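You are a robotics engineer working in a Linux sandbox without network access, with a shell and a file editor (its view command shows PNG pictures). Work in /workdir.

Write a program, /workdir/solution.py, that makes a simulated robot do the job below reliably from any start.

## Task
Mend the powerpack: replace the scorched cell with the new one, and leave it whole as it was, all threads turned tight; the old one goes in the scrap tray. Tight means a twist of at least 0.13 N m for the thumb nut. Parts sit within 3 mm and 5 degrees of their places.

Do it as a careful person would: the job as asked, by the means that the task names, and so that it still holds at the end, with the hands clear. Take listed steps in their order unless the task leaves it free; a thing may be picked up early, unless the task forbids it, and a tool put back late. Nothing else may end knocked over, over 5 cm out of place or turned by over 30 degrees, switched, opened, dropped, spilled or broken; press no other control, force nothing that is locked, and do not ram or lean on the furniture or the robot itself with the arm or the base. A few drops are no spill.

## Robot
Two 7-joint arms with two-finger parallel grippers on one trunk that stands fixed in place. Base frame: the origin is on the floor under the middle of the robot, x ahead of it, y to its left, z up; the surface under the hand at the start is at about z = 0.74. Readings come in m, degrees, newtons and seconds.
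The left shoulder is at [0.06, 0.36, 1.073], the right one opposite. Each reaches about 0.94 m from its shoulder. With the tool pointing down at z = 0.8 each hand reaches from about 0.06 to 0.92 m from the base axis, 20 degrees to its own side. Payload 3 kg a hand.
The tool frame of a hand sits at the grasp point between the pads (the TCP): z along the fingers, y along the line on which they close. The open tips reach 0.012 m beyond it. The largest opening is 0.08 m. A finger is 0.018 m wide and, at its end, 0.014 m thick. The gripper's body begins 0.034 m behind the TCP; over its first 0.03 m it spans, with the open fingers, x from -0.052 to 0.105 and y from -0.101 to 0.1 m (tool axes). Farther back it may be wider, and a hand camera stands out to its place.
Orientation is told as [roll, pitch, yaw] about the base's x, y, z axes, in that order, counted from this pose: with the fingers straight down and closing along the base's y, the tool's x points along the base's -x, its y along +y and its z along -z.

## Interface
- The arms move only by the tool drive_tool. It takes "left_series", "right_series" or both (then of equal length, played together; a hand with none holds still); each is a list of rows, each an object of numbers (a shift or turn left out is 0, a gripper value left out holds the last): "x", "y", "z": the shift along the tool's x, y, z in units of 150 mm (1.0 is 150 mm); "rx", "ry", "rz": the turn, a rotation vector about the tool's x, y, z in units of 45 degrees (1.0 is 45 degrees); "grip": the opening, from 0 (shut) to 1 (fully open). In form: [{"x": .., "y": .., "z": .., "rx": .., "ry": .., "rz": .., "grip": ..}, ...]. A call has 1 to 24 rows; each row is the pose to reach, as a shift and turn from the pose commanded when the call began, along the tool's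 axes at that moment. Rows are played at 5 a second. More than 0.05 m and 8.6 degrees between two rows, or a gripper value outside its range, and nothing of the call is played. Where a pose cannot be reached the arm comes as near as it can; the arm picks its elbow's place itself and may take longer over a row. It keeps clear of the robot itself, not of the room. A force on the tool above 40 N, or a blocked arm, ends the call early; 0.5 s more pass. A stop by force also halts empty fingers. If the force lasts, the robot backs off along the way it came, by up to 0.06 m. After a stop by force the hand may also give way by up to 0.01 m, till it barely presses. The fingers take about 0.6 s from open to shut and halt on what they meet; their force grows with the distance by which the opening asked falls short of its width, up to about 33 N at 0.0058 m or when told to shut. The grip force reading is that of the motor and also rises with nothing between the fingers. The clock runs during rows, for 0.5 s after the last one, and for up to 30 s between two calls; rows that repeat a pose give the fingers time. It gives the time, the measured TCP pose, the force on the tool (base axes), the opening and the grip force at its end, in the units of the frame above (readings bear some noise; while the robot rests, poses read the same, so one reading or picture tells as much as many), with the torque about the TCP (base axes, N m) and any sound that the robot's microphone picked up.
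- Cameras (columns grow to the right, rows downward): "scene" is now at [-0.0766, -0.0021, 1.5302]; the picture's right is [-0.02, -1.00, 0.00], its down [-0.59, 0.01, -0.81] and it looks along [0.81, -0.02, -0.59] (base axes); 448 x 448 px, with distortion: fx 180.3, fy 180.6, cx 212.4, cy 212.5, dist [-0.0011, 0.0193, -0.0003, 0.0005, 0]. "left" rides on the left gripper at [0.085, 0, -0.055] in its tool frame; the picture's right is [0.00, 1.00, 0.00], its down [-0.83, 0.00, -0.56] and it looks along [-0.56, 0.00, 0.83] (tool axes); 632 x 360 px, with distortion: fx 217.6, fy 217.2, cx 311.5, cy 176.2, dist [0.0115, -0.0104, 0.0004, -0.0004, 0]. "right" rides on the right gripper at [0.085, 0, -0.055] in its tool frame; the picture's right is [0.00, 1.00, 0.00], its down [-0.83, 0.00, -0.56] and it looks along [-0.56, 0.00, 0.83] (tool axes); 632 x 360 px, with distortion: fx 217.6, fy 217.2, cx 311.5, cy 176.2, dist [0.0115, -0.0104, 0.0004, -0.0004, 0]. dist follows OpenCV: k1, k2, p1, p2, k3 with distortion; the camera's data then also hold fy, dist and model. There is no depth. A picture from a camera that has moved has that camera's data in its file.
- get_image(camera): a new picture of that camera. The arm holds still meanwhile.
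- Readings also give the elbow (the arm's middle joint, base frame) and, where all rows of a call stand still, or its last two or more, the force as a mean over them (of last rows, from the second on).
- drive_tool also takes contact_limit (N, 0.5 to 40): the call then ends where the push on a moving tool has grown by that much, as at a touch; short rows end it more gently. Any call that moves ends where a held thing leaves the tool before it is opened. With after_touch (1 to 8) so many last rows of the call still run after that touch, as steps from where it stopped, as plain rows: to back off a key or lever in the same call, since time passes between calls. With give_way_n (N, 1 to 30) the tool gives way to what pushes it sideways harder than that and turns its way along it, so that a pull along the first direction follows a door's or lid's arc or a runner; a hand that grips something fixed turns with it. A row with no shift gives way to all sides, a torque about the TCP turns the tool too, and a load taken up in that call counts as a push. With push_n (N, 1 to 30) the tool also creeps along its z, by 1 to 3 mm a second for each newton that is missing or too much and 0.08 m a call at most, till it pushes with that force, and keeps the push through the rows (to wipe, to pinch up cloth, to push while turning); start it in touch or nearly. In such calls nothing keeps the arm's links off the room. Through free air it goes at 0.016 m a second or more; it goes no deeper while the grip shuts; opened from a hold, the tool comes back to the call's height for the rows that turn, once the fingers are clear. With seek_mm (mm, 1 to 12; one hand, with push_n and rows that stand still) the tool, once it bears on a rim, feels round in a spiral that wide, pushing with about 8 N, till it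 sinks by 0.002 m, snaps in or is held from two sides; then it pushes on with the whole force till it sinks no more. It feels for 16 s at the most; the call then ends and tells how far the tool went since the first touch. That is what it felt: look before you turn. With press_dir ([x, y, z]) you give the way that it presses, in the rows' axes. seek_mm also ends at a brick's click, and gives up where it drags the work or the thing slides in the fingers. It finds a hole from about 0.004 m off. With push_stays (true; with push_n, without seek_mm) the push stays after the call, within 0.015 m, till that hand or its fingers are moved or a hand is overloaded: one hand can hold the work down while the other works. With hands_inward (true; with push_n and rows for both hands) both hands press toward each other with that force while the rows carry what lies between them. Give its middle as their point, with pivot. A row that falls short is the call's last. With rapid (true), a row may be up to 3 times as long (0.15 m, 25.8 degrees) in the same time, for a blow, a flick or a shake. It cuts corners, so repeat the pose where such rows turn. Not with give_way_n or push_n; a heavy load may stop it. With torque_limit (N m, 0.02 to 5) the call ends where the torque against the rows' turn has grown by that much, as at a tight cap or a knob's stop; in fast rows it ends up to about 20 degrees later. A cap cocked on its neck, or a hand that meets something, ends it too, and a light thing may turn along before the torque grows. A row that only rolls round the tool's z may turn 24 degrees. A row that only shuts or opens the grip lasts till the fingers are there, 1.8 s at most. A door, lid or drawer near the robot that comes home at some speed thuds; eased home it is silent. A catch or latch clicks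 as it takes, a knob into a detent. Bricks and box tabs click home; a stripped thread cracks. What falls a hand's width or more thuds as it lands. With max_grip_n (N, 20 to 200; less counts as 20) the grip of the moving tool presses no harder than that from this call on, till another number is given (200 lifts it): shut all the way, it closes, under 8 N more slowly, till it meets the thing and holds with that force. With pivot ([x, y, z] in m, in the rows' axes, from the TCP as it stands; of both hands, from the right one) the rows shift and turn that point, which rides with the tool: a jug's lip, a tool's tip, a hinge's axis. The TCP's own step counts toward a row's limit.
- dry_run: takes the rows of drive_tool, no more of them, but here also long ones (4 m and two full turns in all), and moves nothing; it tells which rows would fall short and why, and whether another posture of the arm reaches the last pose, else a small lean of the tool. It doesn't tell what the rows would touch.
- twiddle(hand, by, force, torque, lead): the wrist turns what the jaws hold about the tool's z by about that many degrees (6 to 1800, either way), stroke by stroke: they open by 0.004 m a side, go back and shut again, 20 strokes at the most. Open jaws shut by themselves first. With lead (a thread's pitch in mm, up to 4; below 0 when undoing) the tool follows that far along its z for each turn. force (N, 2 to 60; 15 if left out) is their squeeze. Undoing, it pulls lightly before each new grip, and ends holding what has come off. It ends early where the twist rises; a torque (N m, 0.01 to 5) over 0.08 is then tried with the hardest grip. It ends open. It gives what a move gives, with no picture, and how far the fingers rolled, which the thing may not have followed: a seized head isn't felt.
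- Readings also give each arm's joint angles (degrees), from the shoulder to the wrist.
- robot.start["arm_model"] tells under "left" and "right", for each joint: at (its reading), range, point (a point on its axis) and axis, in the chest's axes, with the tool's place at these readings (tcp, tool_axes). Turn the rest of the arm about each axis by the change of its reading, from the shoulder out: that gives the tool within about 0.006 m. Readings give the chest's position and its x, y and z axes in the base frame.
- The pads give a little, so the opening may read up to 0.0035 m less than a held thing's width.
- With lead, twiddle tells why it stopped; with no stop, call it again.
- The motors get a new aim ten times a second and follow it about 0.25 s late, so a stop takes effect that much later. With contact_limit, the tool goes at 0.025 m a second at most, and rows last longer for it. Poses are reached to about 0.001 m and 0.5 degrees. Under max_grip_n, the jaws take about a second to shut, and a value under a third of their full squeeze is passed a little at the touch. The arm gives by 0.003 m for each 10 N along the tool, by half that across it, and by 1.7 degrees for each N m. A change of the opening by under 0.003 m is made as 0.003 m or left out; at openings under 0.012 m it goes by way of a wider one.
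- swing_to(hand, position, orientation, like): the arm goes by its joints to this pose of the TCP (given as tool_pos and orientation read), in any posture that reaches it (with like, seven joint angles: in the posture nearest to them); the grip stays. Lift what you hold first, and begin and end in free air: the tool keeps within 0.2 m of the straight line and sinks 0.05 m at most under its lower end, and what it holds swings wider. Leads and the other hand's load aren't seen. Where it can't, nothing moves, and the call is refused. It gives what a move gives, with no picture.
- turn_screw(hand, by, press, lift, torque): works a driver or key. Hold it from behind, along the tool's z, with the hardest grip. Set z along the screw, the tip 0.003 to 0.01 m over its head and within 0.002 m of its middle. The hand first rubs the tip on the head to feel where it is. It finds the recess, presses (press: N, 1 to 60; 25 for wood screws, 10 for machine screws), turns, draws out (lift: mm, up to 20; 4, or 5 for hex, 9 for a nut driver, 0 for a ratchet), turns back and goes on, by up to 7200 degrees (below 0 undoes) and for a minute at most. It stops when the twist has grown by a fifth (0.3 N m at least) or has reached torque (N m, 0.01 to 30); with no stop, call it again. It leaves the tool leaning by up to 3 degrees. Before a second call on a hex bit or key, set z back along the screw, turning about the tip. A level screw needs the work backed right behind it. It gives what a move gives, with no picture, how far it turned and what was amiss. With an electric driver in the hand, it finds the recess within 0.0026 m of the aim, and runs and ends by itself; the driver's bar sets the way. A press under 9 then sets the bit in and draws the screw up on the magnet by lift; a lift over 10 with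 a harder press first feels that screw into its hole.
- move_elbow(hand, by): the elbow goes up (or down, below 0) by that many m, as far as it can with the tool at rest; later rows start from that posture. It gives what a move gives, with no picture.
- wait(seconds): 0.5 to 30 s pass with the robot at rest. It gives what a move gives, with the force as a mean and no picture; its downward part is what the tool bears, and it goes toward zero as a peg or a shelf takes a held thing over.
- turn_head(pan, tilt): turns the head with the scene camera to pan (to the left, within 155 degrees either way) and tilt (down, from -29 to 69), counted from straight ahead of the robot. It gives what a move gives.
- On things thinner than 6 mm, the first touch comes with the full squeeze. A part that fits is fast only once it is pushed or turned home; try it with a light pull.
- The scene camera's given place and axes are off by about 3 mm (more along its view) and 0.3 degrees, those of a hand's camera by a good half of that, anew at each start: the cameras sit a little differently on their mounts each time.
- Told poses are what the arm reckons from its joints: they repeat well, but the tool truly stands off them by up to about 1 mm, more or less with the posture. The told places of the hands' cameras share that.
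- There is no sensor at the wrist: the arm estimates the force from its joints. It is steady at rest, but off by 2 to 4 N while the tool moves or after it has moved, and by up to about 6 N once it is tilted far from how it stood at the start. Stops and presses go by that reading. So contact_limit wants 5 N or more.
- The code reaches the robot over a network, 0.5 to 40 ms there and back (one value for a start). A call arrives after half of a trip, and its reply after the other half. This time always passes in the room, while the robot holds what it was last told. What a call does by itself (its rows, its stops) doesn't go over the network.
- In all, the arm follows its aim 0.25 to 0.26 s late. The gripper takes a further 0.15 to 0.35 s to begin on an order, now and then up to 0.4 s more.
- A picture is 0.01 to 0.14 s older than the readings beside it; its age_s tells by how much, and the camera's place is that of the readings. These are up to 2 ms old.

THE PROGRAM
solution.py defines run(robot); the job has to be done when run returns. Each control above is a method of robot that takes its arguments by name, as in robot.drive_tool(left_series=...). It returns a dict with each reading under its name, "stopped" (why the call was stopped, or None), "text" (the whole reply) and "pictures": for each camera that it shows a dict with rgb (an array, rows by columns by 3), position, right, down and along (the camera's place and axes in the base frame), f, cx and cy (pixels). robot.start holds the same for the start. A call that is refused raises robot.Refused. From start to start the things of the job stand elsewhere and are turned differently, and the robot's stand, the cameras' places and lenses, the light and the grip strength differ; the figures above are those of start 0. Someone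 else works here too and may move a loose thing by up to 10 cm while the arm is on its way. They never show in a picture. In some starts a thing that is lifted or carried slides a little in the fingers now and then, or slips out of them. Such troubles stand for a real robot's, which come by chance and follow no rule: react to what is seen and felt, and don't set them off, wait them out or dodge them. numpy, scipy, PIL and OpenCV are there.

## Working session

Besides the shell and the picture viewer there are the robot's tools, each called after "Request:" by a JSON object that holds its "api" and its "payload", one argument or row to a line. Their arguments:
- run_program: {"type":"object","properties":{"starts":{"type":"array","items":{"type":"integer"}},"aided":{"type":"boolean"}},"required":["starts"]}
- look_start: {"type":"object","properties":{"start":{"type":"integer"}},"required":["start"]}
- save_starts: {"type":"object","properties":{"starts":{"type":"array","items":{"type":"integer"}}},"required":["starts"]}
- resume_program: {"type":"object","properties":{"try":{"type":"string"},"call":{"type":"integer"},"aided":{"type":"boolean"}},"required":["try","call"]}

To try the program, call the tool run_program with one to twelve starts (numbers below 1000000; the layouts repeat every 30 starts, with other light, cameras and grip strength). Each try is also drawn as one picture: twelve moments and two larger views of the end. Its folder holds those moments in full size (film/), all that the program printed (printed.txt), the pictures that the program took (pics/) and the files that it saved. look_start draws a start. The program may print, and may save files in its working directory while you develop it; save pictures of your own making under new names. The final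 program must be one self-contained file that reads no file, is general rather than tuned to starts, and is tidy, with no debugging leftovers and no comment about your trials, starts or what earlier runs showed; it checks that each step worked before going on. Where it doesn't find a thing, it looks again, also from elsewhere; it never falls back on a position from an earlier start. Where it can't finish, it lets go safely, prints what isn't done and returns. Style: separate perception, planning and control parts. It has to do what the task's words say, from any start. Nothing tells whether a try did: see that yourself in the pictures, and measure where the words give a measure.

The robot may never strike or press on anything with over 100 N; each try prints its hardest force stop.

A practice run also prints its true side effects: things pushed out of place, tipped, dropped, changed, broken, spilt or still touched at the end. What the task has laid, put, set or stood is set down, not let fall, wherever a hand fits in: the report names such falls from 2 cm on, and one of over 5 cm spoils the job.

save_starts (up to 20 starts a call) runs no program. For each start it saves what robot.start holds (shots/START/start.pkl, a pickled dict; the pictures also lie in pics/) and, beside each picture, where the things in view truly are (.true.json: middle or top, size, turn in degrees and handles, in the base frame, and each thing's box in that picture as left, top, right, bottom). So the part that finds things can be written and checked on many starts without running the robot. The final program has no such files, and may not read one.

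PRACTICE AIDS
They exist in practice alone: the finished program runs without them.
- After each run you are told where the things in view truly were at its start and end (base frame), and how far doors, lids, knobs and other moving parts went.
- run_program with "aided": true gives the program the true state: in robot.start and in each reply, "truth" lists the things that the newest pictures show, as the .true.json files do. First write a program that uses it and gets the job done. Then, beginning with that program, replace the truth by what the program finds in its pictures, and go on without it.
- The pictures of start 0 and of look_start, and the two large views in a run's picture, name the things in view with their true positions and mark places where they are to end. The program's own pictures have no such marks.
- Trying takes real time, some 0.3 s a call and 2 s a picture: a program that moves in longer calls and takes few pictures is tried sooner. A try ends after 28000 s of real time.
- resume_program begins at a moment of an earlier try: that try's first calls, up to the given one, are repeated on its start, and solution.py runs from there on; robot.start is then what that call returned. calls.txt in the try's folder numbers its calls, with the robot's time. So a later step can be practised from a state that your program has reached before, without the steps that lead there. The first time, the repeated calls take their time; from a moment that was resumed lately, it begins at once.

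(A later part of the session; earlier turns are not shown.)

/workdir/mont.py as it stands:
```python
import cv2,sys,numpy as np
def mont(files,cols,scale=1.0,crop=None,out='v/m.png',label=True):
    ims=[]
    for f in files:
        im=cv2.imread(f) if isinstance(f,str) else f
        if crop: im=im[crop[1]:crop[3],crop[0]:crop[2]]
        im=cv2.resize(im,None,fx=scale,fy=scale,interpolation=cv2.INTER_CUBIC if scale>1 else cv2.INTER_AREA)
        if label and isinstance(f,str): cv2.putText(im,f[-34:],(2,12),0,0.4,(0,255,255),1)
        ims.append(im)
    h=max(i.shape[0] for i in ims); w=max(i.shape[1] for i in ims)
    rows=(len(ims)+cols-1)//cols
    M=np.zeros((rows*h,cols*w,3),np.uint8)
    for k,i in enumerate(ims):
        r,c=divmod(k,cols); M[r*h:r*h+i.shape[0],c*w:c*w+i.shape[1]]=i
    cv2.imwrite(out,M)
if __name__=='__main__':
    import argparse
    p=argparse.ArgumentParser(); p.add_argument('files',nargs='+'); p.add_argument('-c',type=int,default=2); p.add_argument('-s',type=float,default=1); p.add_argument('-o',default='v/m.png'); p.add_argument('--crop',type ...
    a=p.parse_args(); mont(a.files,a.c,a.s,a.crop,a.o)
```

View /workdir/v/a.png

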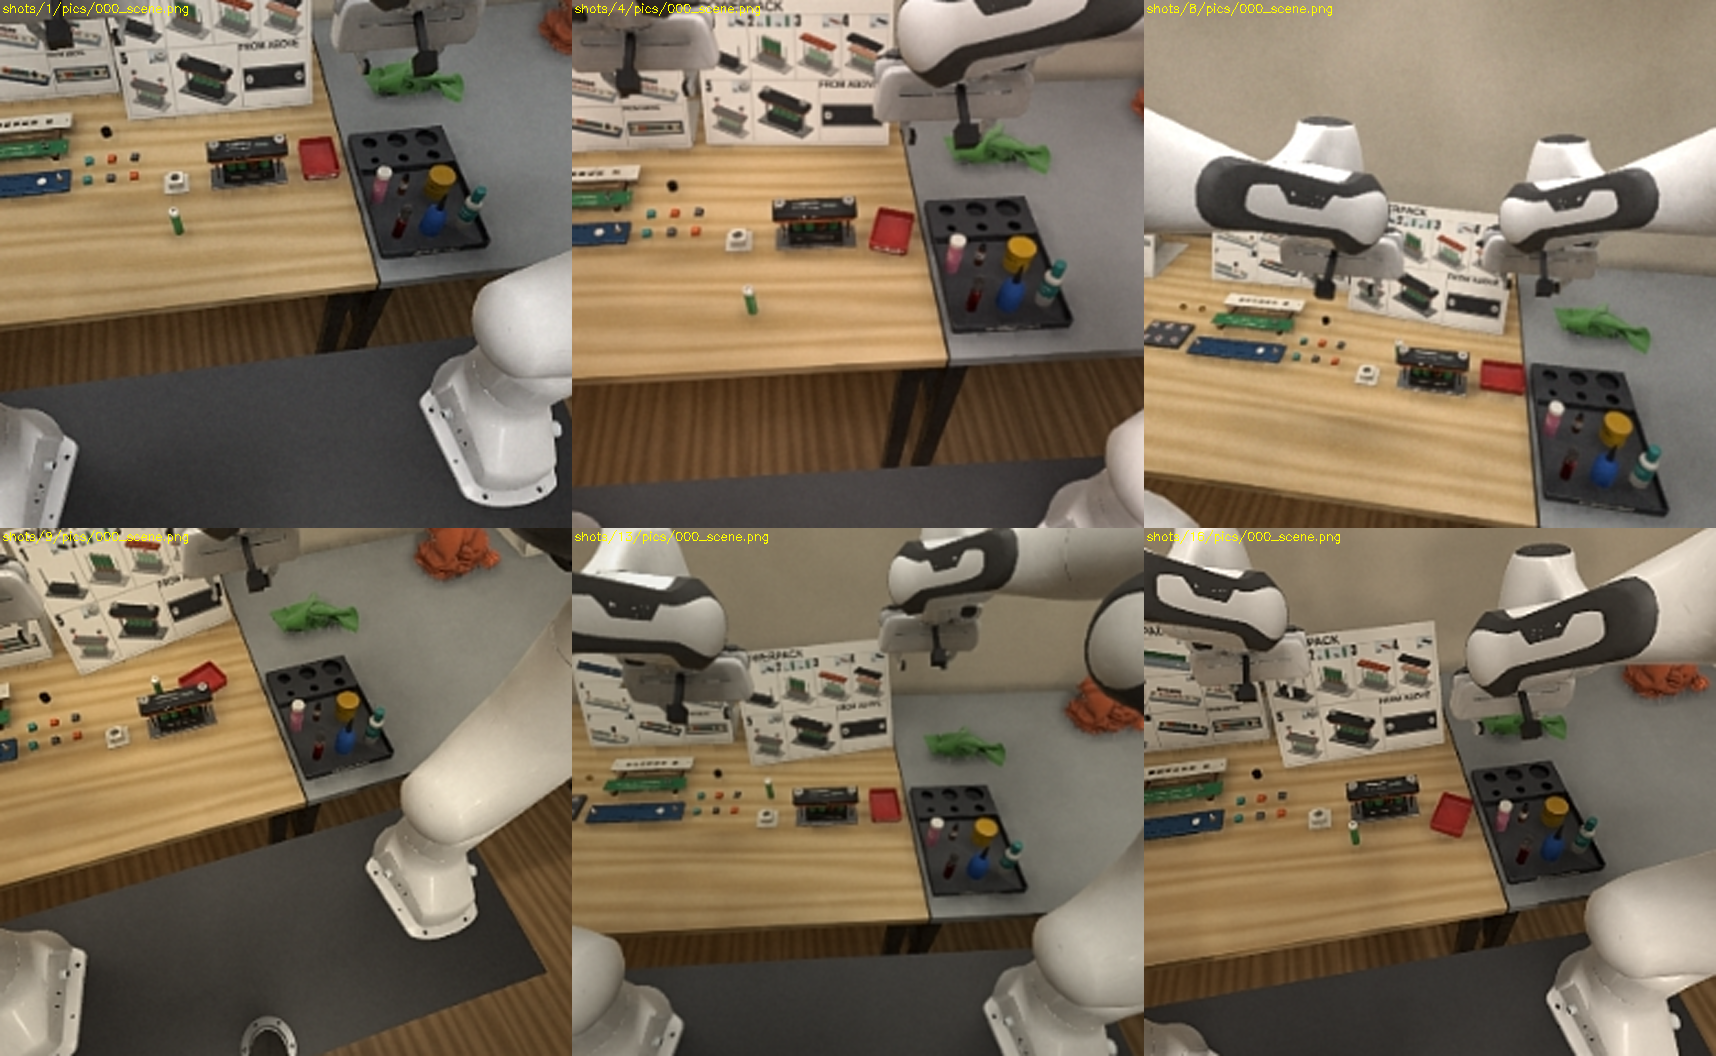

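View /workdir/v/b.png

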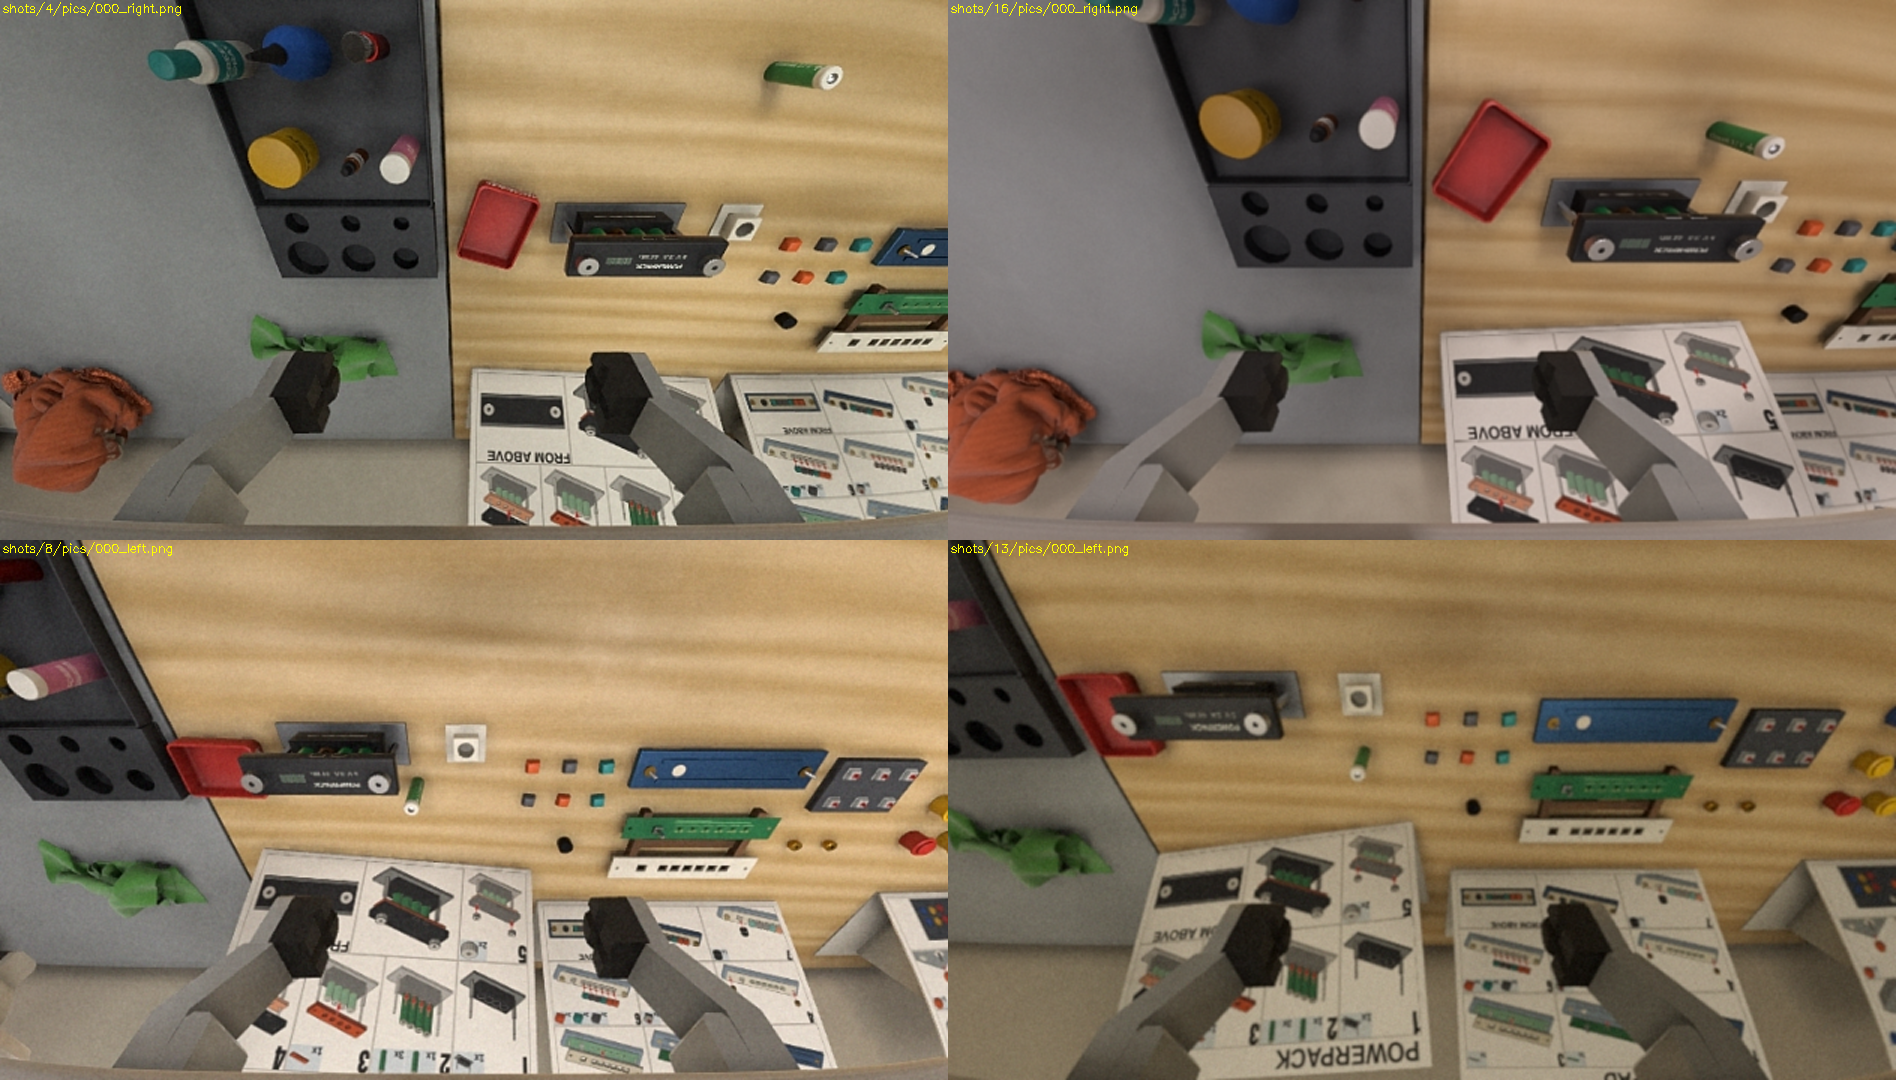

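```bash
cd /workdir; mkdir -p dev; cat > dev/base.py <<'E'
import numpy as np, cv2, json, pickle, os, sys
from scipy.spatial.transform import Rotation as Rot
R0=np.diag([-1.,1.,-1.])
def rpy2R(o): return Rot.from_euler('xyz',o,degrees=True).as_matrix()@R0
def R2rpy(R): return Rot.from_matrix(R@R0).as_euler('xyz',degrees=True)
class Arm:
    def __init__(s,robot,side):
        s.robot=robot; s.side=side; s.read(robot.start); s.cp=s.p.copy(); s.cR=s.R.copy()
    def read(s,r):
        s.last=r; s.p=np.array(r[s.side+'_tool_pos'],float); s.R=rpy2R(r[s.side+'_orientation'])
        s.gap=r[s.side+'_finger_gap']; s.F=np.array(r[s.side+'_force']); s.T=np.array(r[s.side+'_ft_torque'])
        return r
    def row(s,p,R,grip=None):
        d=s.cR.T@(np.asarray(p)-s.cp)/0.15; w=Rot.from_matrix(s.cR.T@R).as_rotvec(degrees=True)/45
        r=dict(x=float(d[0]),y=float(d[1]),z=float(d[2]),rx=float(w[0]),ry=float(w[1]),rz=float(w[2]))
        if grip is not None: r['grip']=float(grip/0.08)
        return r
    def move(s,p,R=None,grip=None,step=0.035,ang=7.0,hold=1,show=False,**kw):
        p=np.array(p,float); R=s.cR if R is None else R
        w=Rot.from_matrix(s.cR.T@R).as_rotvec(degrees=True)
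        n=max(1,int(np.ceil(max(np.linalg.norm(p-s.cp)/step,np.linalg.norm(w)/ang))))
        P=[(s.cp+(p-s.cp)*k/n,s.cR@Rot.from_rotvec(w*k/n,degrees=True).as_matrix()) for k in range(1,n+1)]
        P+=[P[-1]]*hold
        while P:
            Q,P=P[:24],P[24:]
            r=s.read(s.robot.drive_tool(**{s.side+'_series':[s.row(a,b,grip) for a,b in Q]},**kw))
            s.cp,s.cR=Q[-1][0].copy(),Q[-1][1].copy()
            if show: print(r['text'])
            if r['stopped']:
                print('STOP',r['stopped']); s.cp=s.p.copy(); s.cR=s.R.copy(); break
        return r
    def grip(s,g,**kw): return s.move(s.cp,grip=g,hold=0,**kw)
    def pic(s): return s.read(s.robot.get_image(camera=s.side))['pictures'][s.side]
    def st(s,tag=''): print(tag,'t',s.last['t'],'p',s.p,'o',R2rpy(s.R).round(1),'err',((s.p-s.cp)*1000).round(1),'F',s.F,'T',s.T,'gap',s.gap,'gf',s.last[s.side+'_grip_force'],flush=True)
def cam_pose(target,dist,pitch,yaw=0,roll=0):
    R=rpy2R([roll,pitch,yaw]); along=R@np.array([-0.5624,0,0.8269]); c=np.array(target)-along*dist
    return c-R@np.array([0.085,0,-0.055]),R
def truth(r,name):
    t=r['truth']; t=t['things'] if isinstance(t,dict) else t
    return [x for x in t if x['name']==name]
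E
cat > dev/e1.py <<'E'
def run(robot):
    print(robot.start.get('truth'))
    print([m for m in dir(robot) if not m.startswith('_')])
    a=Arm(robot,'right'); b=Arm(robot,'left')
    b.move([0.45,0.40,1.08])
    c=np.array([0.563,-0.045,0.79])
    r=a.move([0.45,-0.1,1.0],show=True); print(r.keys(), r['pictures'].keys())
    for p,o in [([0.47,-0.045,0.88],[0,0,0]),([0.46,-0.045,0.83],[0,-25,0]),([0.50,-0.045,0.82],[0,-30,0]),([0.5,-0.045,0.93],[0,0,0]),([0.60,-0.045,0.90],[0,0,0]),([0.64,-0.045,0.90],[0,15,0]),([0.70,-0.045,0.93],[0,-35,0]),([0.72,0.03,0.93],[0,-35,0]),([0.72,-0.12,0.93],[0,-35,0])]:
        a.move(p,rpy2R(o)); a.st(); a.pic()
    print(a.last['text'])
E
cat dev/base.py dev/e1.py > solution.py
```

```text
(no output)
```

Request:
{"api": "run_program", "payload": {
  "starts": [1],
  "aided": true
}}

```text
start 1: the program crashed; ended at 6 s after 4 calls; force stops 0; side effects: none; picture: runs/004_start1/film.png
truly, at the start (base frame, m): cell frame middle [0.563, -0.045, 0.81], turned -90.0 degrees; contact lid middle [0.563, -0.045, 0.822], turned -90.0 degrees; battery cell middle [0.563, -0.011, 0.781], turned -90.0 degrees; battery cell middle [0.563, -0.034, 0.781], turned -90.0 degrees; new cell middle [0.443, 0.103, 0.773], turned 100.0 degrees; battery cell middle [0.563, -0.079, 0.781], turned -90.0 degrees; thumb nut middle [0.563, 0.018, 0.836], turned -90.0 degrees; thumb nut middle [0.563, -0.108, 0.836], turned -90.0 degrees; scorched cell middle [0.563, -0.056, 0.781], turned -90.0 degrees; scrap tray top [0.585, -0.195, 0.744], turned -90.0 degrees; swab tube middle [0.47, -0.294, 0.785], turned -90.0 degrees; lens fluid bottle middle [0.48, -0.347, 0.774], turned -90.0 degrees; red lens brush middle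 [0.38, -0.312, 0.788], turned -90.0 degrees; air blower middle [0.385, -0.377, 0.798], turned -90.0 degrees; putty pot middle [0.475, -0.417, 0.769], turned -90.0 degrees; cleaning caddy middle [0.483, -0.372, 0.752], turned -90.0 degrees
truly, at the end (base frame, m): cell frame middle [0.563, -0.045, 0.81], turned -90.0 degrees; contact lid middle [0.563, -0.045, 0.822], turned -90.0 degrees; battery cell middle [0.563, -0.011, 0.781], turned -90.0 degrees; battery cell middle [0.563, -0.034, 0.781], turned -90.0 degrees; new cell middle [0.443, 0.103, 0.773], turned 100.0 degrees; battery cell middle [0.563, -0.079, 0.781], turned -90.0 degrees; thumb nut middle [0.563, 0.018, 0.836], turned -90.0 degrees; thumb nut middle [0.563, -0.108, 0.836], turned -90.0 degrees; scorched cell middle [0.563, -0.056, 0.781], turned -90.0 degrees; scrap tray top [0.585, -0.195, 0.744], turned -90.0 degrees; powerpack base middle [0.563, -0.045, 0.79], turned -90.0 degrees; cell stand middle [0.563, 0.105, 0.751], turned -90.0 degrees; scrap tray middle [0.585, -0.195, 0.752], turned -90.0 degrees; swab tube middle [0.47, -0.294, 0.785], turned -90.0 degrees; red lens brush middle [0.38, -0.312, 0.788], turned -90.0 degrees; orange keycap middle [0.594, 0.192, 0.745], turned -90.0 degrees
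0.0, 'tilt': 0, 'foot_top_z': [0.744, 0.852]}, {'name': 'putty pot', 'centre': [0.475, -0.417, 0.769], 'size': [0.05, 0.05, 0.05], 'yaw': -90.0, 'tilt': 0, 'foot_top_z': [0.744, 0.794]}, {'name': 'cleaning caddy', 'centre': [0.483, -0.372, 0.752], 'size': [0.206, 0.306, 0.024], 'yaw': -90.0, 'tilt': 0, 'foot_top_z': [0.74, 0.764]}]
['Refused', 'start']
t: 4.1
left_tool_pos: [0.4498, 0.3997, 1.0802]
left_orientation: [0.0, 0.0, 0.2]
left_force: [0.9, -1.4, -0.2]
left_ft_torque: [0.04, 0.13, -0.06]
left_finger_gap: 0.08
left_grip_force: 0.2
left_joint angles: [3.8, -28.2, -8.8, 145.3, -4.7, 62.8, -1.7]
left_elbow: [-0.0168, 0.3779, 1.3898]
right_tool_pos: [0.4498, -0.0998, 0.9997]
right_orientation: [-0.1, 0.0, 0.1]
right_force: [-0.5, 0.0, -1.2]
right_ft_torque: [-0.05, -0.2, 0.21]
right_finger_gap: 0.08
right_grip_force: 0.0
right_joint angles: [14.7, -8.6, 18.8, 139.3, 3.6, 49.0, 31.0]
right_elbow: [0.0822, -0.327, 1.397]
right joints allow a turn about the tool's z of: [90.0, -240.0]
chest position: [-0.0, 0.0001, 1.0729]
chest axes: [[1.0, 0.0001, 0.0], [-0.0001, 1.0, 0.0], [0.0, 0.0, 1.0]]
head pan, tilt: [-7.2, 59.7]
dict_keys(['stopped', 'text', 't', 'left_tool_pos', 'left_orientation', 'left_force', 'left_ft_torque', 'left_finger_gap', 'left_grip_force', 'left_joint angles', 'left_elbow', 'right_tool_pos', 'right_orientation', 'right_force', 'right_ft_torque', 'right_finger_gap', 'right_grip_force', 'right_joint angles', 'right_elbow', "right joints allow a turn about the tool's z of", 'chest position', 'chest axes', 'head pan, tilt', 'truth', 'pictures']) dict_keys([])
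 t 5.7 p [ 0.4698 -0.0452  0.8796] o [-0.   0.1  0.1] err [-0.2 -0.2 -0.4] F [-1.5  0.9  1.1] T [-0.16 -0.23  0.14] gap 0.08 gf 0.0
Traceback (most recent call last):
  File "solution.py", line 49, in run
    a.move(p,rpy2R(o)); a.st(); a.pic()
                                ~~~~~^^
  File "solution.py", line 33, in pic
    def pic(s): return s.read(s.robot.get_image(camera=s.side))['pictures'][s.side]
                       ~~~~~~^^^^^^^^^^^^^^^^^^^^^^^^^^^^^^^^^^
  File "solution.py", line 10, in read
    s.last=r; s.p=np.array(r[s.side+'_tool_pos'],float); s.R=rpy2R(r[s.side+'_orientation'])
                           ~^^^^^^^^^^^^^^^^^^^^
KeyError: 'right_tool_pos'
```

```bash
cd /workdir; sed -i "s/def pic(s): .*/def pic(s):\n        r=s.robot.get_image(camera=s.side); s.lastpic=r; return r['pictures'][s.side]/" dev/base.py; sed -i "s/print(a.last\['text'\])/print(a.lastpic['text'], a.lastpic.keys())/" dev/e1.py; cat dev/base.py dev/e1.py > solution.py
```

```text
(no output)
```

Request:
{"api": "run_program", "payload": {
  "starts": [1],
  "aided": true
}}

```text
start 1: the program ran to its end; ended at 19 s after 20 calls; force stops 0; side effects: none; picture: runs/005_start1/film.png
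truly, at the start (base frame, m): cell frame middle [0.563, -0.045, 0.81], turned -90.0 degrees; contact lid middle [0.563, -0.045, 0.822], turned -90.0 degrees; battery cell middle [0.563, -0.011, 0.781], turned -90.0 degrees; battery cell middle [0.563, -0.034, 0.781], turned -90.0 degrees; new cell middle [0.443, 0.103, 0.773], turned 100.0 degrees; battery cell middle [0.563, -0.079, 0.781], turned -90.0 degrees; thumb nut middle [0.563, 0.018, 0.836], turned -90.0 degrees; thumb nut middle [0.563, -0.108, 0.836], turned -90.0 degrees; scorched cell middle [0.563, -0.056, 0.781], turned -90.0 degrees; scrap tray top [0.585, -0.195, 0.744], turned -90.0 degrees; swab tube middle [0.47, -0.294, 0.785], turned -90.0 degrees; lens fluid bottle middle [0.48, -0.347, 0.774], turned -90.0 degrees; red lens brush middle [0.38, -0.312, 0.788], turned -90.0 degrees; air blower middle [0.385, -0.377, 0.798], turned -90.0 degrees; putty pot middle [0.475, -0.417, 0.769], turned -90.0 degrees; cleaning caddy middle [0.483, -0.372, 0.752], turned -90.0 degrees
truly, at the end (base frame, m): cell frame middle [0.563, -0.045, 0.81], turned -90.0 degrees; contact lid middle [0.563, -0.045, 0.822], turned -90.0 degrees; new cell middle [0.443, 0.103, 0.773], turned 100.0 degrees; thumb nut middle [0.563, 0.018, 0.836], turned -90.0 degrees; thumb nut middle [0.563, -0.108, 0.836], turned -90.0 degrees; scrap tray top [0.585, -0.195, 0.744], turned -90.0 degrees; powerpack leaflet middle [0.857, -0.002, 0.873], turned -90.0 degrees; scrap tray middle [0.585, -0.195, 0.752], turned -90.0 degrees; powerpack base middle [0.563, -0.045, 0.79], turned -90.0 degrees; cell stand middle [0.563, 0.105, 0.751], turned -90.0 degrees; swab tube middle [0.47, -0.294, 0.785], turned -90.0 degrees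; cleaning caddy middle [0.483, -0.372, 0.752], turned -90.0 degrees; keypad base middle [0.595, 0.44, 0.755], turned -90.0 degrees; lens fluid bottle middle [0.48, -0.347, 0.774], turned -90.0 degrees; grey keycap middle [0.646, 0.192, 0.745], turned -97.0 degrees; green cloth middle [0.805, -0.447, 0.758], its own corners [[0.866, -0.35, 0.743], [0.783, -0.418, 0.741], [0.722, -0.551, 0.741], [0.877, -0.425, 0.741]], 22% lying open
s: [0.4495, 0.3995, 1.08]
left_orientation: [0.0, 0.0, 0.2]
left_force: [1.0, -1.0, -0.1]
left_ft_torque: [0.03, 0.17, -0.03]
left_finger_gap: 0.08
left_grip_force: 0.2
left_joint angles: [3.8, -28.3, -8.8, 145.3, -4.7, 62.8, -1.7]
left_elbow: [-0.0168, 0.3779, 1.3898]
right_tool_pos: [0.4498, -0.0992, 0.9994]
right_orientation: [-0.1, 0.0, 0.1]
right_force: [-0.5, -0.2, -0.7]
right_ft_torque: [-0.04, -0.29, 0.22]
right_finger_gap: 0.08
right_grip_force: 0.0
right_joint angles: [14.8, -8.5, 18.9, 139.2, 3.6, 48.9, 31.0]
right_elbow: [0.0832, -0.326, 1.397]
right joints allow a turn about the tool's z of: [90.0, -240.0]
chest position: [-0.0, 0.0001, 1.0729]
chest axes: [[1.0, 0.0001, 0.0], [-0.0001, 1.0, 0.0], [0.0, 0.0, 1.0]]
head pan, tilt: [-7.2, 59.7]
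dict_keys(['stopped', 'text', 't', 'left_tool_pos', 'left_orientation', 'left_force', 'left_ft_torque', 'left_finger_gap', 'left_grip_force', 'left_joint angles', 'left_elbow', 'right_tool_pos', 'right_orientation', 'right_force', 'right_ft_torque', 'right_finger_gap', 'right_grip_force', 'right_joint angles', 'right_elbow', "right joints allow a turn about the tool's z of", 'chest position', 'chest axes', 'head pan, tilt', 'truth', 'pictures']) dict_keys([])
 t 5.7 p [ 0.4699 -0.0452  0.8798] o [-0.   0.1  0.1] err [-0.1 -0.2 -0.2] F [-1.4  0.8  0.8] T [-0.19 -0.26  0.15] gap 0.08 gf 0.0
 t 7.3 p [ 0.4596 -0.0449  0.8297] o [ -0.2 -25.    0.1] err [-0.4  0.1 -0.3] F [-0.6 -0.8 -0.8] T [ 0.09 -0.18  0.12] gap 0.08 gf 0.1
 t 8.5 p [ 0.4996 -0.0454  0.8196] o [  0.2 -29.9  -0.1] err [-0.4 -0.4 -0.4] F [-0.2  0.  -1. ] T [-0.19 -0.23 -0.13] gap 0.08 gf 0.2
 t 10.3 p [ 0.5    -0.0447  0.9301] o [-0.1 -0.1 -0. ] err [0.  0.3 0.1] F [-0.7  1.1 -0.9] T [-0.13 -0.12  0.04] gap 0.08 gf 0.1
 t 11.7 p [ 0.5999 -0.0457  0.8997] o [-0.1 -0.1 -0.1] err [-0.1 -0.7 -0.3] F [-0.1 -0.2 -0.3] T [-0.02  0.    0.  ] gap 0.08 gf 0.1
 t 13.1 p [ 0.6397 -0.0453  0.9   ] o [-0.2 15.   0. ] err [-0.3 -0.3  0. ] F [-1.3  0.7  0.3] T [-0.21 -0.08  0.09] gap 0.08 gf 0.1
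 t 15.5 p [ 0.7001 -0.0453  0.9296] o [ -0.2 -35.    0. ] err [ 0.1 -0.3 -0.4] F [-0.4 -1.4  0.2] T [-0.14 -0.14  0.08] gap 0.08 gf 0.1
 t 16.9 p [0.7197 0.0299 0.9294] o [ -0.3 -34.9   0.1] err [-0.3 -0.1 -0.6] F [-0.6  0.  -1.3] T [-0.01 -0.4   0.  ] gap 0.08 gf 0.1
 t 18.7 p [ 0.7196 -0.1206  0.9298] o [ -0.2 -35.    0. ] err [-0.4 -0.6 -0.2] F [ 0.2 -1.1 -1.3] T [ 0.05 -0.19  0.08] gap 0.08 gf 0.0
taken dict_keys(['stopped', 'text', 'taken', 'truth', 'pictures'])
```

```bash
cd /workdir; ls runs/005_start1 runs/005_start1/pics; cat runs/005_start1/calls.txt | cut -c1-200; python3 mont.py $(ls runs/005_start1/pics/*right.png | tail -9 | head -6) -c 2 -s 1.5 -o v/a.png;  python3 mont.py $(ls runs/005_start1/pics/*right.png | tail -3) -c 2 -s 1.5 -o v/b.png
```

```text
runs/005_start1:
calls.txt
film
film.png
pics
printed.txt
solution.py

runs/005_start1/pics:
000_left.json
000_left.png
000_right.json
000_right.png
000_scene.json
000_scene.png
005_right.json
005_right.png
007_right.json
007_right.png
009_right.json
009_right.png
011_right.json
011_right.png
014_right.json
014_right.png
016_right.json
016_right.png
018_right.json
018_right.png
021_right.json
021_right.png
023_right.json
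023_right.png
1 2.2 s drive_tool
2 4.1 s drive_tool
3 5.7 s drive_tool
4 5.7 s get_image
5 7.3 s drive_tool
6 7.3 s get_image
7 8.5 s drive_tool
8 8.5 s get_image
9 10.3 s drive_tool
10 10.3 s get_image
11 11.7 s drive_tool
12 11.7 s get_image
13 13.1 s drive_tool
14 13.1 s get_image
15 15.5 s drive_tool
16 15.5 s get_image
17 16.9 s drive_tool
18 16.9 s get_image
19 18.7 s drive_tool
20 18.7 s get_image
```

View /workdir/v/a.png

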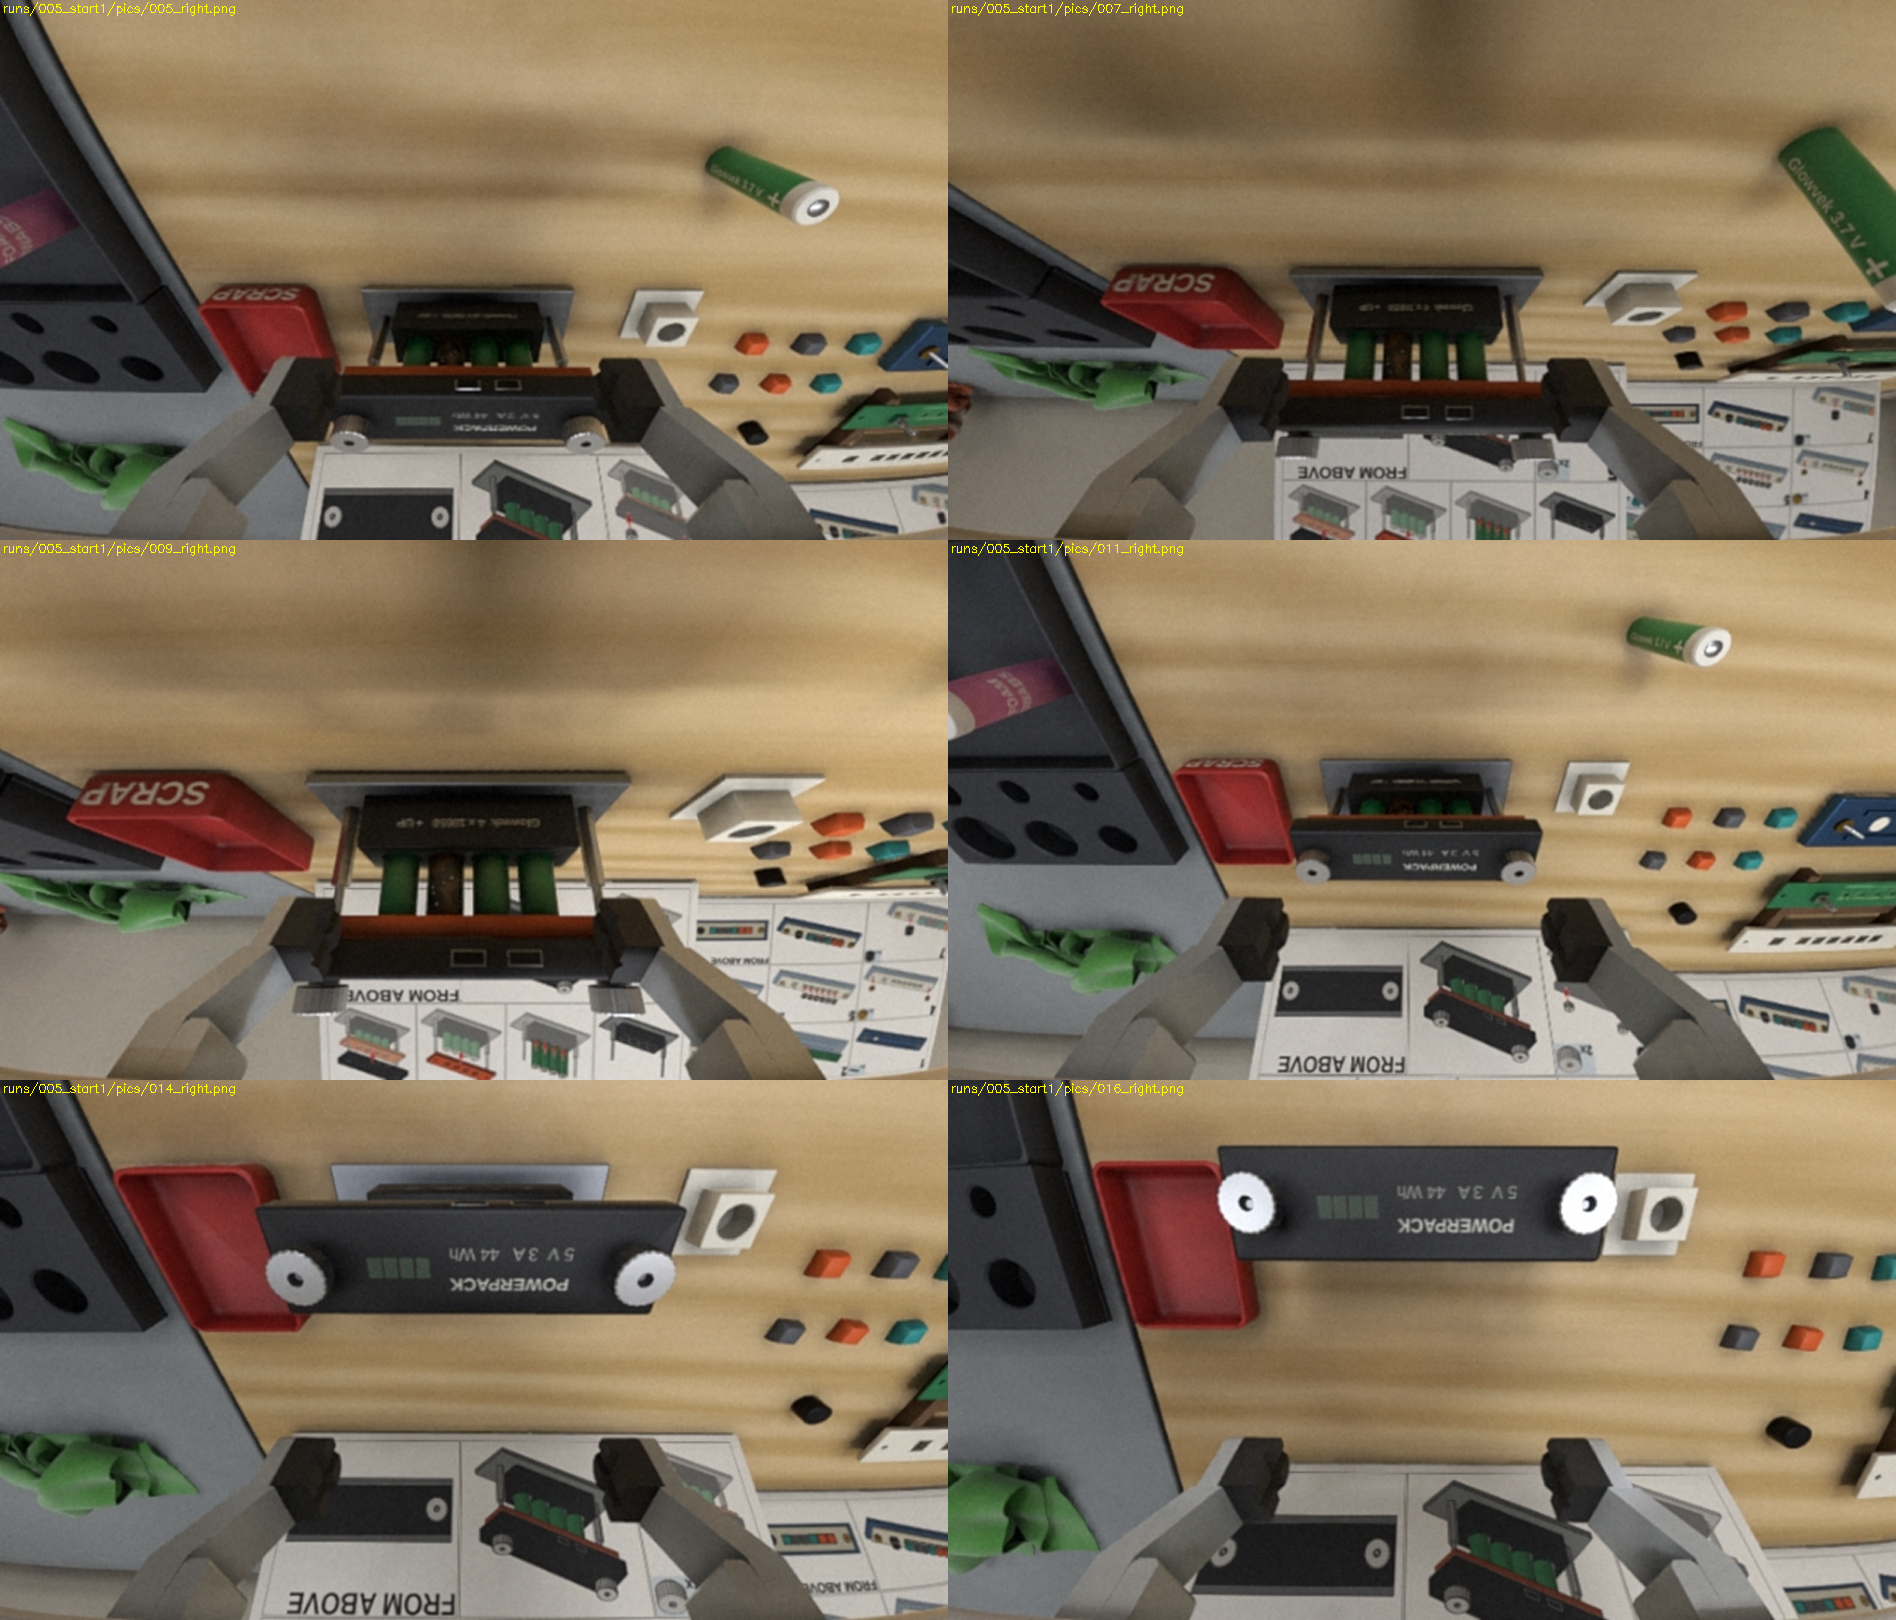

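View /workdir/v/b.png

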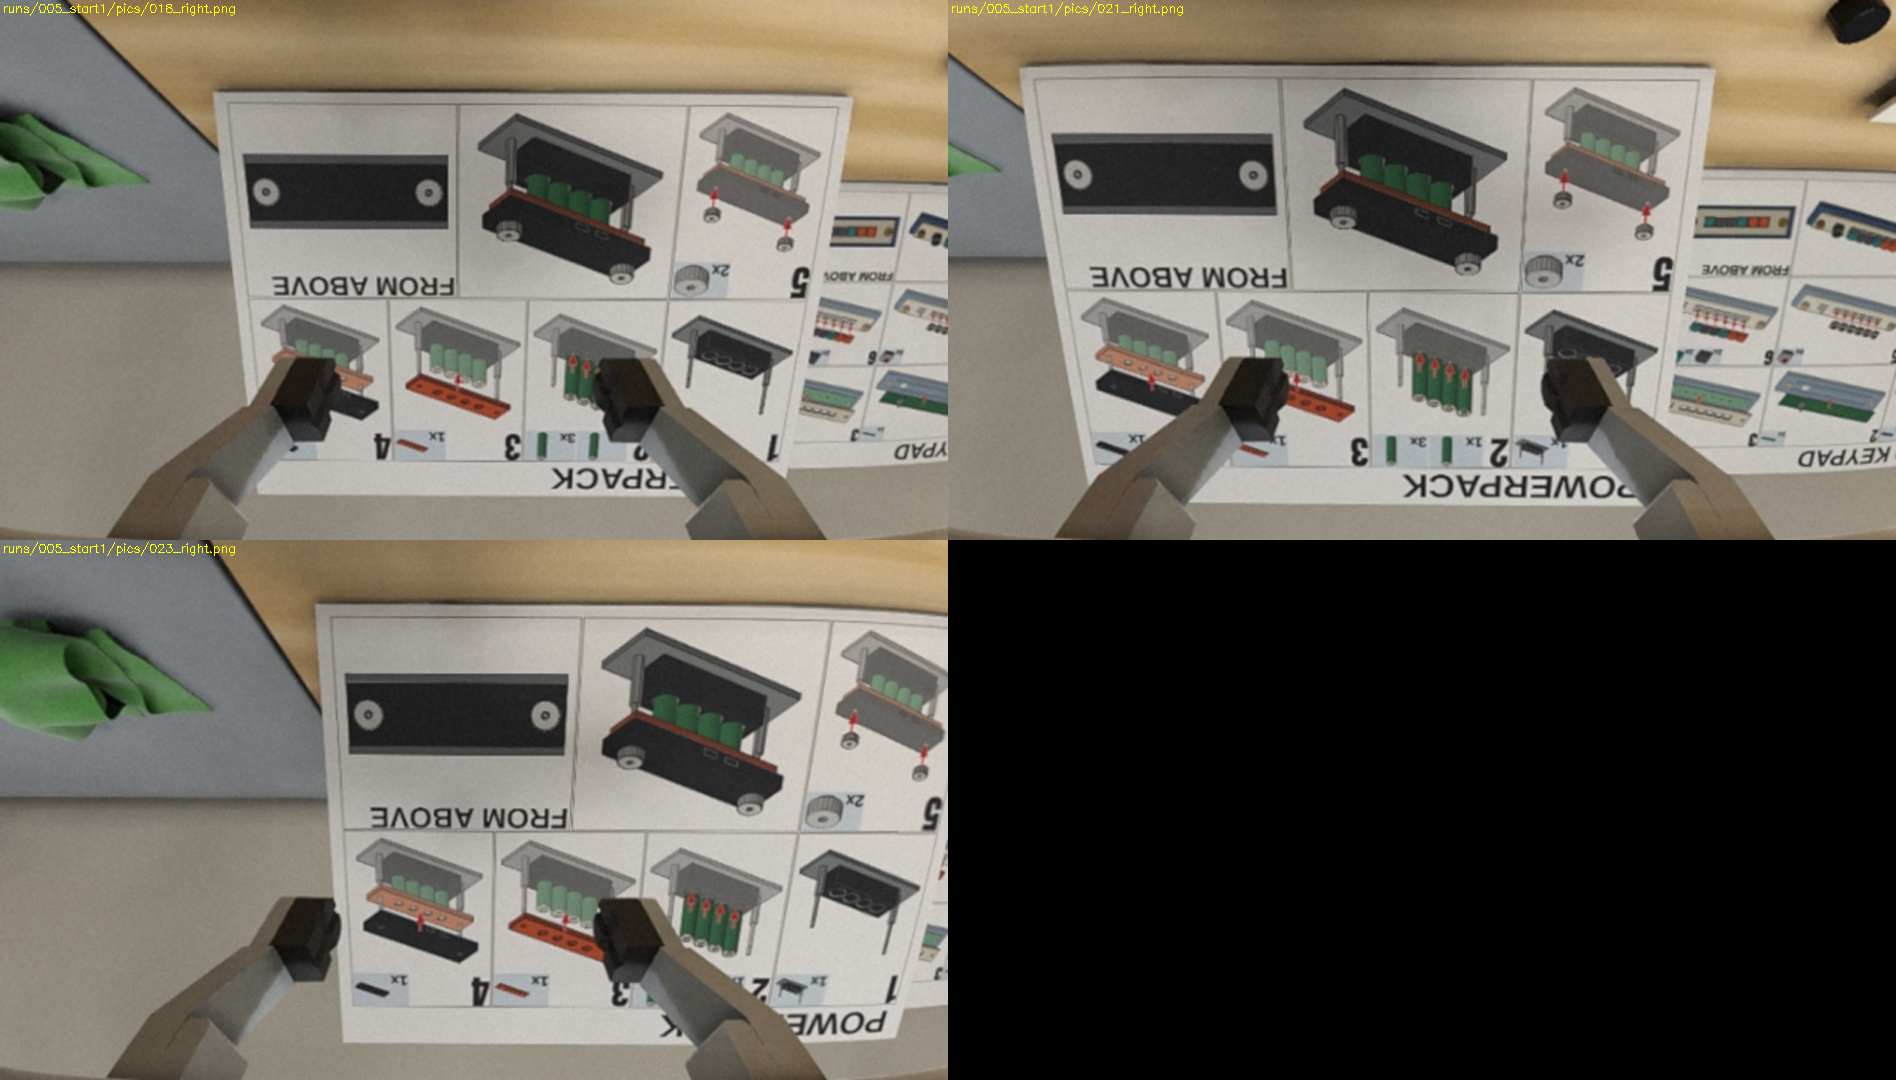

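```bash
cd /workdir; cat > dev/e2.py <<'E'
def run(robot):
    a=Arm(robot,'right'); b=Arm(robot,'left')
    b.move([0.45,0.40,1.08])
    R=rpy2R([0,0,90])
    a.move([0.563,-0.108,0.95],R); a.st(); a.pic(); print(a.last['text'])
    a.move([0.563,-0.108,0.88],R,grip=0.04); a.st(); a.pic()
    a.move([0.563,-0.108,0.8435],R,grip=0.04,contact_limit=8); a.st(); a.pic()
    print([ (x['centre'],x['yaw']) for x in truth(a.lastpic,'thumb nut')])
    for k in range(4):
        r=a.read(robot.twiddle(hand='right',by=-360,force=30,lead=-1.0)); print(r['text']); a.st()
        a.pic()
        print([ (x['centre'],x['yaw']) for x in truth(a.lastpic,'thumb nut')],truth(a.lastpic,'contact lid'))
E
cat dev/base.py dev/e2.py > solution.py
```

```text
(no output)
```

Request:
{"api": "run_program", "payload": {
  "starts": [1],
  "aided": true
}}

```text
start 1: the program ran to its end; ended at 152 s after 15 calls; force stops 0; side effects: none; picture: runs/006_start1/film.png
truly, at the start (base frame, m): cell frame middle [0.563, -0.045, 0.81], turned -90.0 degrees; contact lid middle [0.563, -0.045, 0.822], turned -90.0 degrees; battery cell middle [0.563, -0.011, 0.781], turned -90.0 degrees; battery cell middle [0.563, -0.034, 0.781], turned -90.0 degrees; new cell middle [0.443, 0.103, 0.773], turned 100.0 degrees; battery cell middle [0.563, -0.079, 0.781], turned -90.0 degrees; thumb nut middle [0.563, 0.018, 0.836], turned -90.0 degrees; thumb nut middle [0.563, -0.108, 0.836], turned -90.0 degrees; scorched cell middle [0.563, -0.056, 0.781], turned -90.0 degrees; scrap tray top [0.585, -0.195, 0.744], turned -90.0 degrees; swab tube middle [0.47, -0.294, 0.785], turned -90.0 degrees; lens fluid bottle middle [0.48, -0.347, 0.774], turned -90.0 degrees;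 red lens brush middle [0.38, -0.312, 0.788], turned -90.0 degrees; air blower middle [0.385, -0.377, 0.798], turned -90.0 degrees; putty pot middle [0.475, -0.417, 0.769], turned -90.0 degrees; cleaning caddy middle [0.483, -0.372, 0.752], turned -90.0 degrees
truly, at the end (base frame, m): cell frame middle [0.562, -0.046, 0.811], turned -91.0 degrees; contact lid middle [0.562, -0.046, 0.823], turned -91.0 degrees; new cell middle [0.443, 0.103, 0.773], turned 100.0 degrees; thumb nut middle [0.562, 0.017, 0.836], turned -91.0 degrees; thumb nut middle [0.561, -0.109, 0.839], turned -89.0 degrees; scrap tray top [0.585, -0.195, 0.744], turned -90.0 degrees; powerpack base middle [0.562, -0.046, 0.79], turned -91.0 degrees; scrap tray middle [0.585, -0.195, 0.752], turned -90.0 degrees; swab tube middle [0.47, -0.294, 0.785], turned -90.0 degrees; cell stand middle [0.563, 0.105, 0.751], turned -90.0 degrees; lens fluid bottle middle [0.48, -0.347, 0.774], turned -90.0 degrees; red lens brush middle [0.38, -0.312, 0.788], turned -90.0 degrees; cleaning caddy middle [0.483, -0.372, 0.752], turned -90.0 degrees; powerpack leaflet middle [0.857, -0.002, 0.873], turned -90.0 degrees; orange keycap middle [0.594, 0.192, 0.745], turned -90.0 degrees; air blower middle [0.385, -0.377, 0.798], turned -90.0 degrees
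)] [{'name': 'contact lid', 'centre': [0.563, -0.045, 0.823], 'size': [0.156, 0.044, 0.015], 'yaw': -90.0, 'tilt': 0, 'foot_top_z': [0.815, 0.83]}]
t: 116.4
left_tool_pos: [0.4499, 0.3993, 1.0806]
left_orientation: [0.0, 0.0, 0.1]
left_force: [1.4, 0.1, -0.3]
left_mean force: [1.37, -0.08, -0.26]
left_ft_torque: [0.03, 0.11, -0.11]
left_finger_gap: 0.08
left_grip_force: 0.1
left_joint angles: [3.8, -28.2, -8.8, 145.2, -4.7, 62.8, -1.7]
left_elbow: [-0.0159, 0.378, 1.3901]
right_tool_pos: [0.5618, -0.1087, 0.8462]
right_orientation: [0.4, 0.0, 90.5]
right_force: [-1.0, -0.2, -0.3]
right_mean force: [-1.08, -0.22, -0.34]
right_ft_torque: [0.11, -0.1, 0.19]
right_finger_gap: 0.0322
right_grip_force: 0.1
right_joint angles: [5.6, 24.3, 20.4, 124.3, -14.6, 34.0, -53.9]
right_elbow: [0.2571, -0.312, 1.3291]
chest position: [-0.0, 0.0001, 1.0729]
chest axes: [[1.0, 0.0, 0.0], [0.0, 1.0, 0.0], [0.0, 0.0, 1.0]]
head pan, tilt: [-7.2, 59.7]
fingers rolled: -360.0
strokes: 4
 t 116.4 p [ 0.5618 -0.1087  0.8462] o [ 0.4  0.  90.5] err [-1.2 -0.7  2.7] F [-1.  -0.2 -0.3] T [ 0.11 -0.1   0.19] gap 0.0322 gf 0.1
[([0.563, 0.017, 0.836], -90.0), ([0.562, -0.109, 0.839], -89.0)] [{'name': 'contact lid', 'centre': [0.562, -0.045, 0.823], 'size': [0.156, 0.044, 0.015], 'yaw': -90.0, 'tilt': 0, 'foot_top_z': [0.815, 0.83]}]
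t: 152.2
left_tool_pos: [0.4499, 0.3993, 1.0805]
left_orientation: [0.0, 0.0, 0.1]
left_force: [-0.2, 0.2, -0.8]
left_mean force: [-0.3, 0.24, -0.62]
left_ft_torque: [-0.05, 0.11, -0.11]
left_finger_gap: 0.08
left_grip_force: 0.2
left_joint angles: [3.8, -28.2, -8.8, 145.2, -4.7, 62.8, -1.7]
left_elbow: [-0.0159, 0.378, 1.3901]
right_tool_pos: [0.5614, -0.1088, 0.8478]
right_orientation: [0.8, 0.0, 90.9]
right_force: [0.4, -0.2, -0.6]
right_mean force: [0.38, -0.23, -0.55]
right_ft_torque: [0.08, 0.05, 0.11]
right_finger_gap: 0.0322
right_grip_force: 0.1
right_joint angles: [4.1, 24.3, 21.9, 124.2, -15.0, 34.7, -54.1]
right_elbow: [0.257, -0.3149, 1.3289]
chest position: [-0.0, 0.0001, 1.0729]
chest axes: [[1.0, 0.0, 0.0], [0.0, 1.0, 0.0], [0.0, 0.0, 1.0]]
head pan, tilt: [-7.2, 59.7]
fingers rolled: -360.0
strokes: 4
 t 152.2 p [ 0.5614 -0.1088  0.8478] o [ 0.8  0.  90.9] err [-1.6 -0.8  4.3] F [ 0.4 -0.2 -0.6] T [0.08 0.05 0.11] gap 0.0322 gf 0.1
[([0.562, 0.017, 0.836], -91.0), ([0.561, -0.109, 0.839], -89.0)] [{'name': 'contact lid', 'centre': [0.562, -0.046, 0.823], 'size': [0.156, 0.044, 0.015], 'yaw': -91.0, 'tilt': 0, 'foot_top_z': [0.815, 0.83]}]
```

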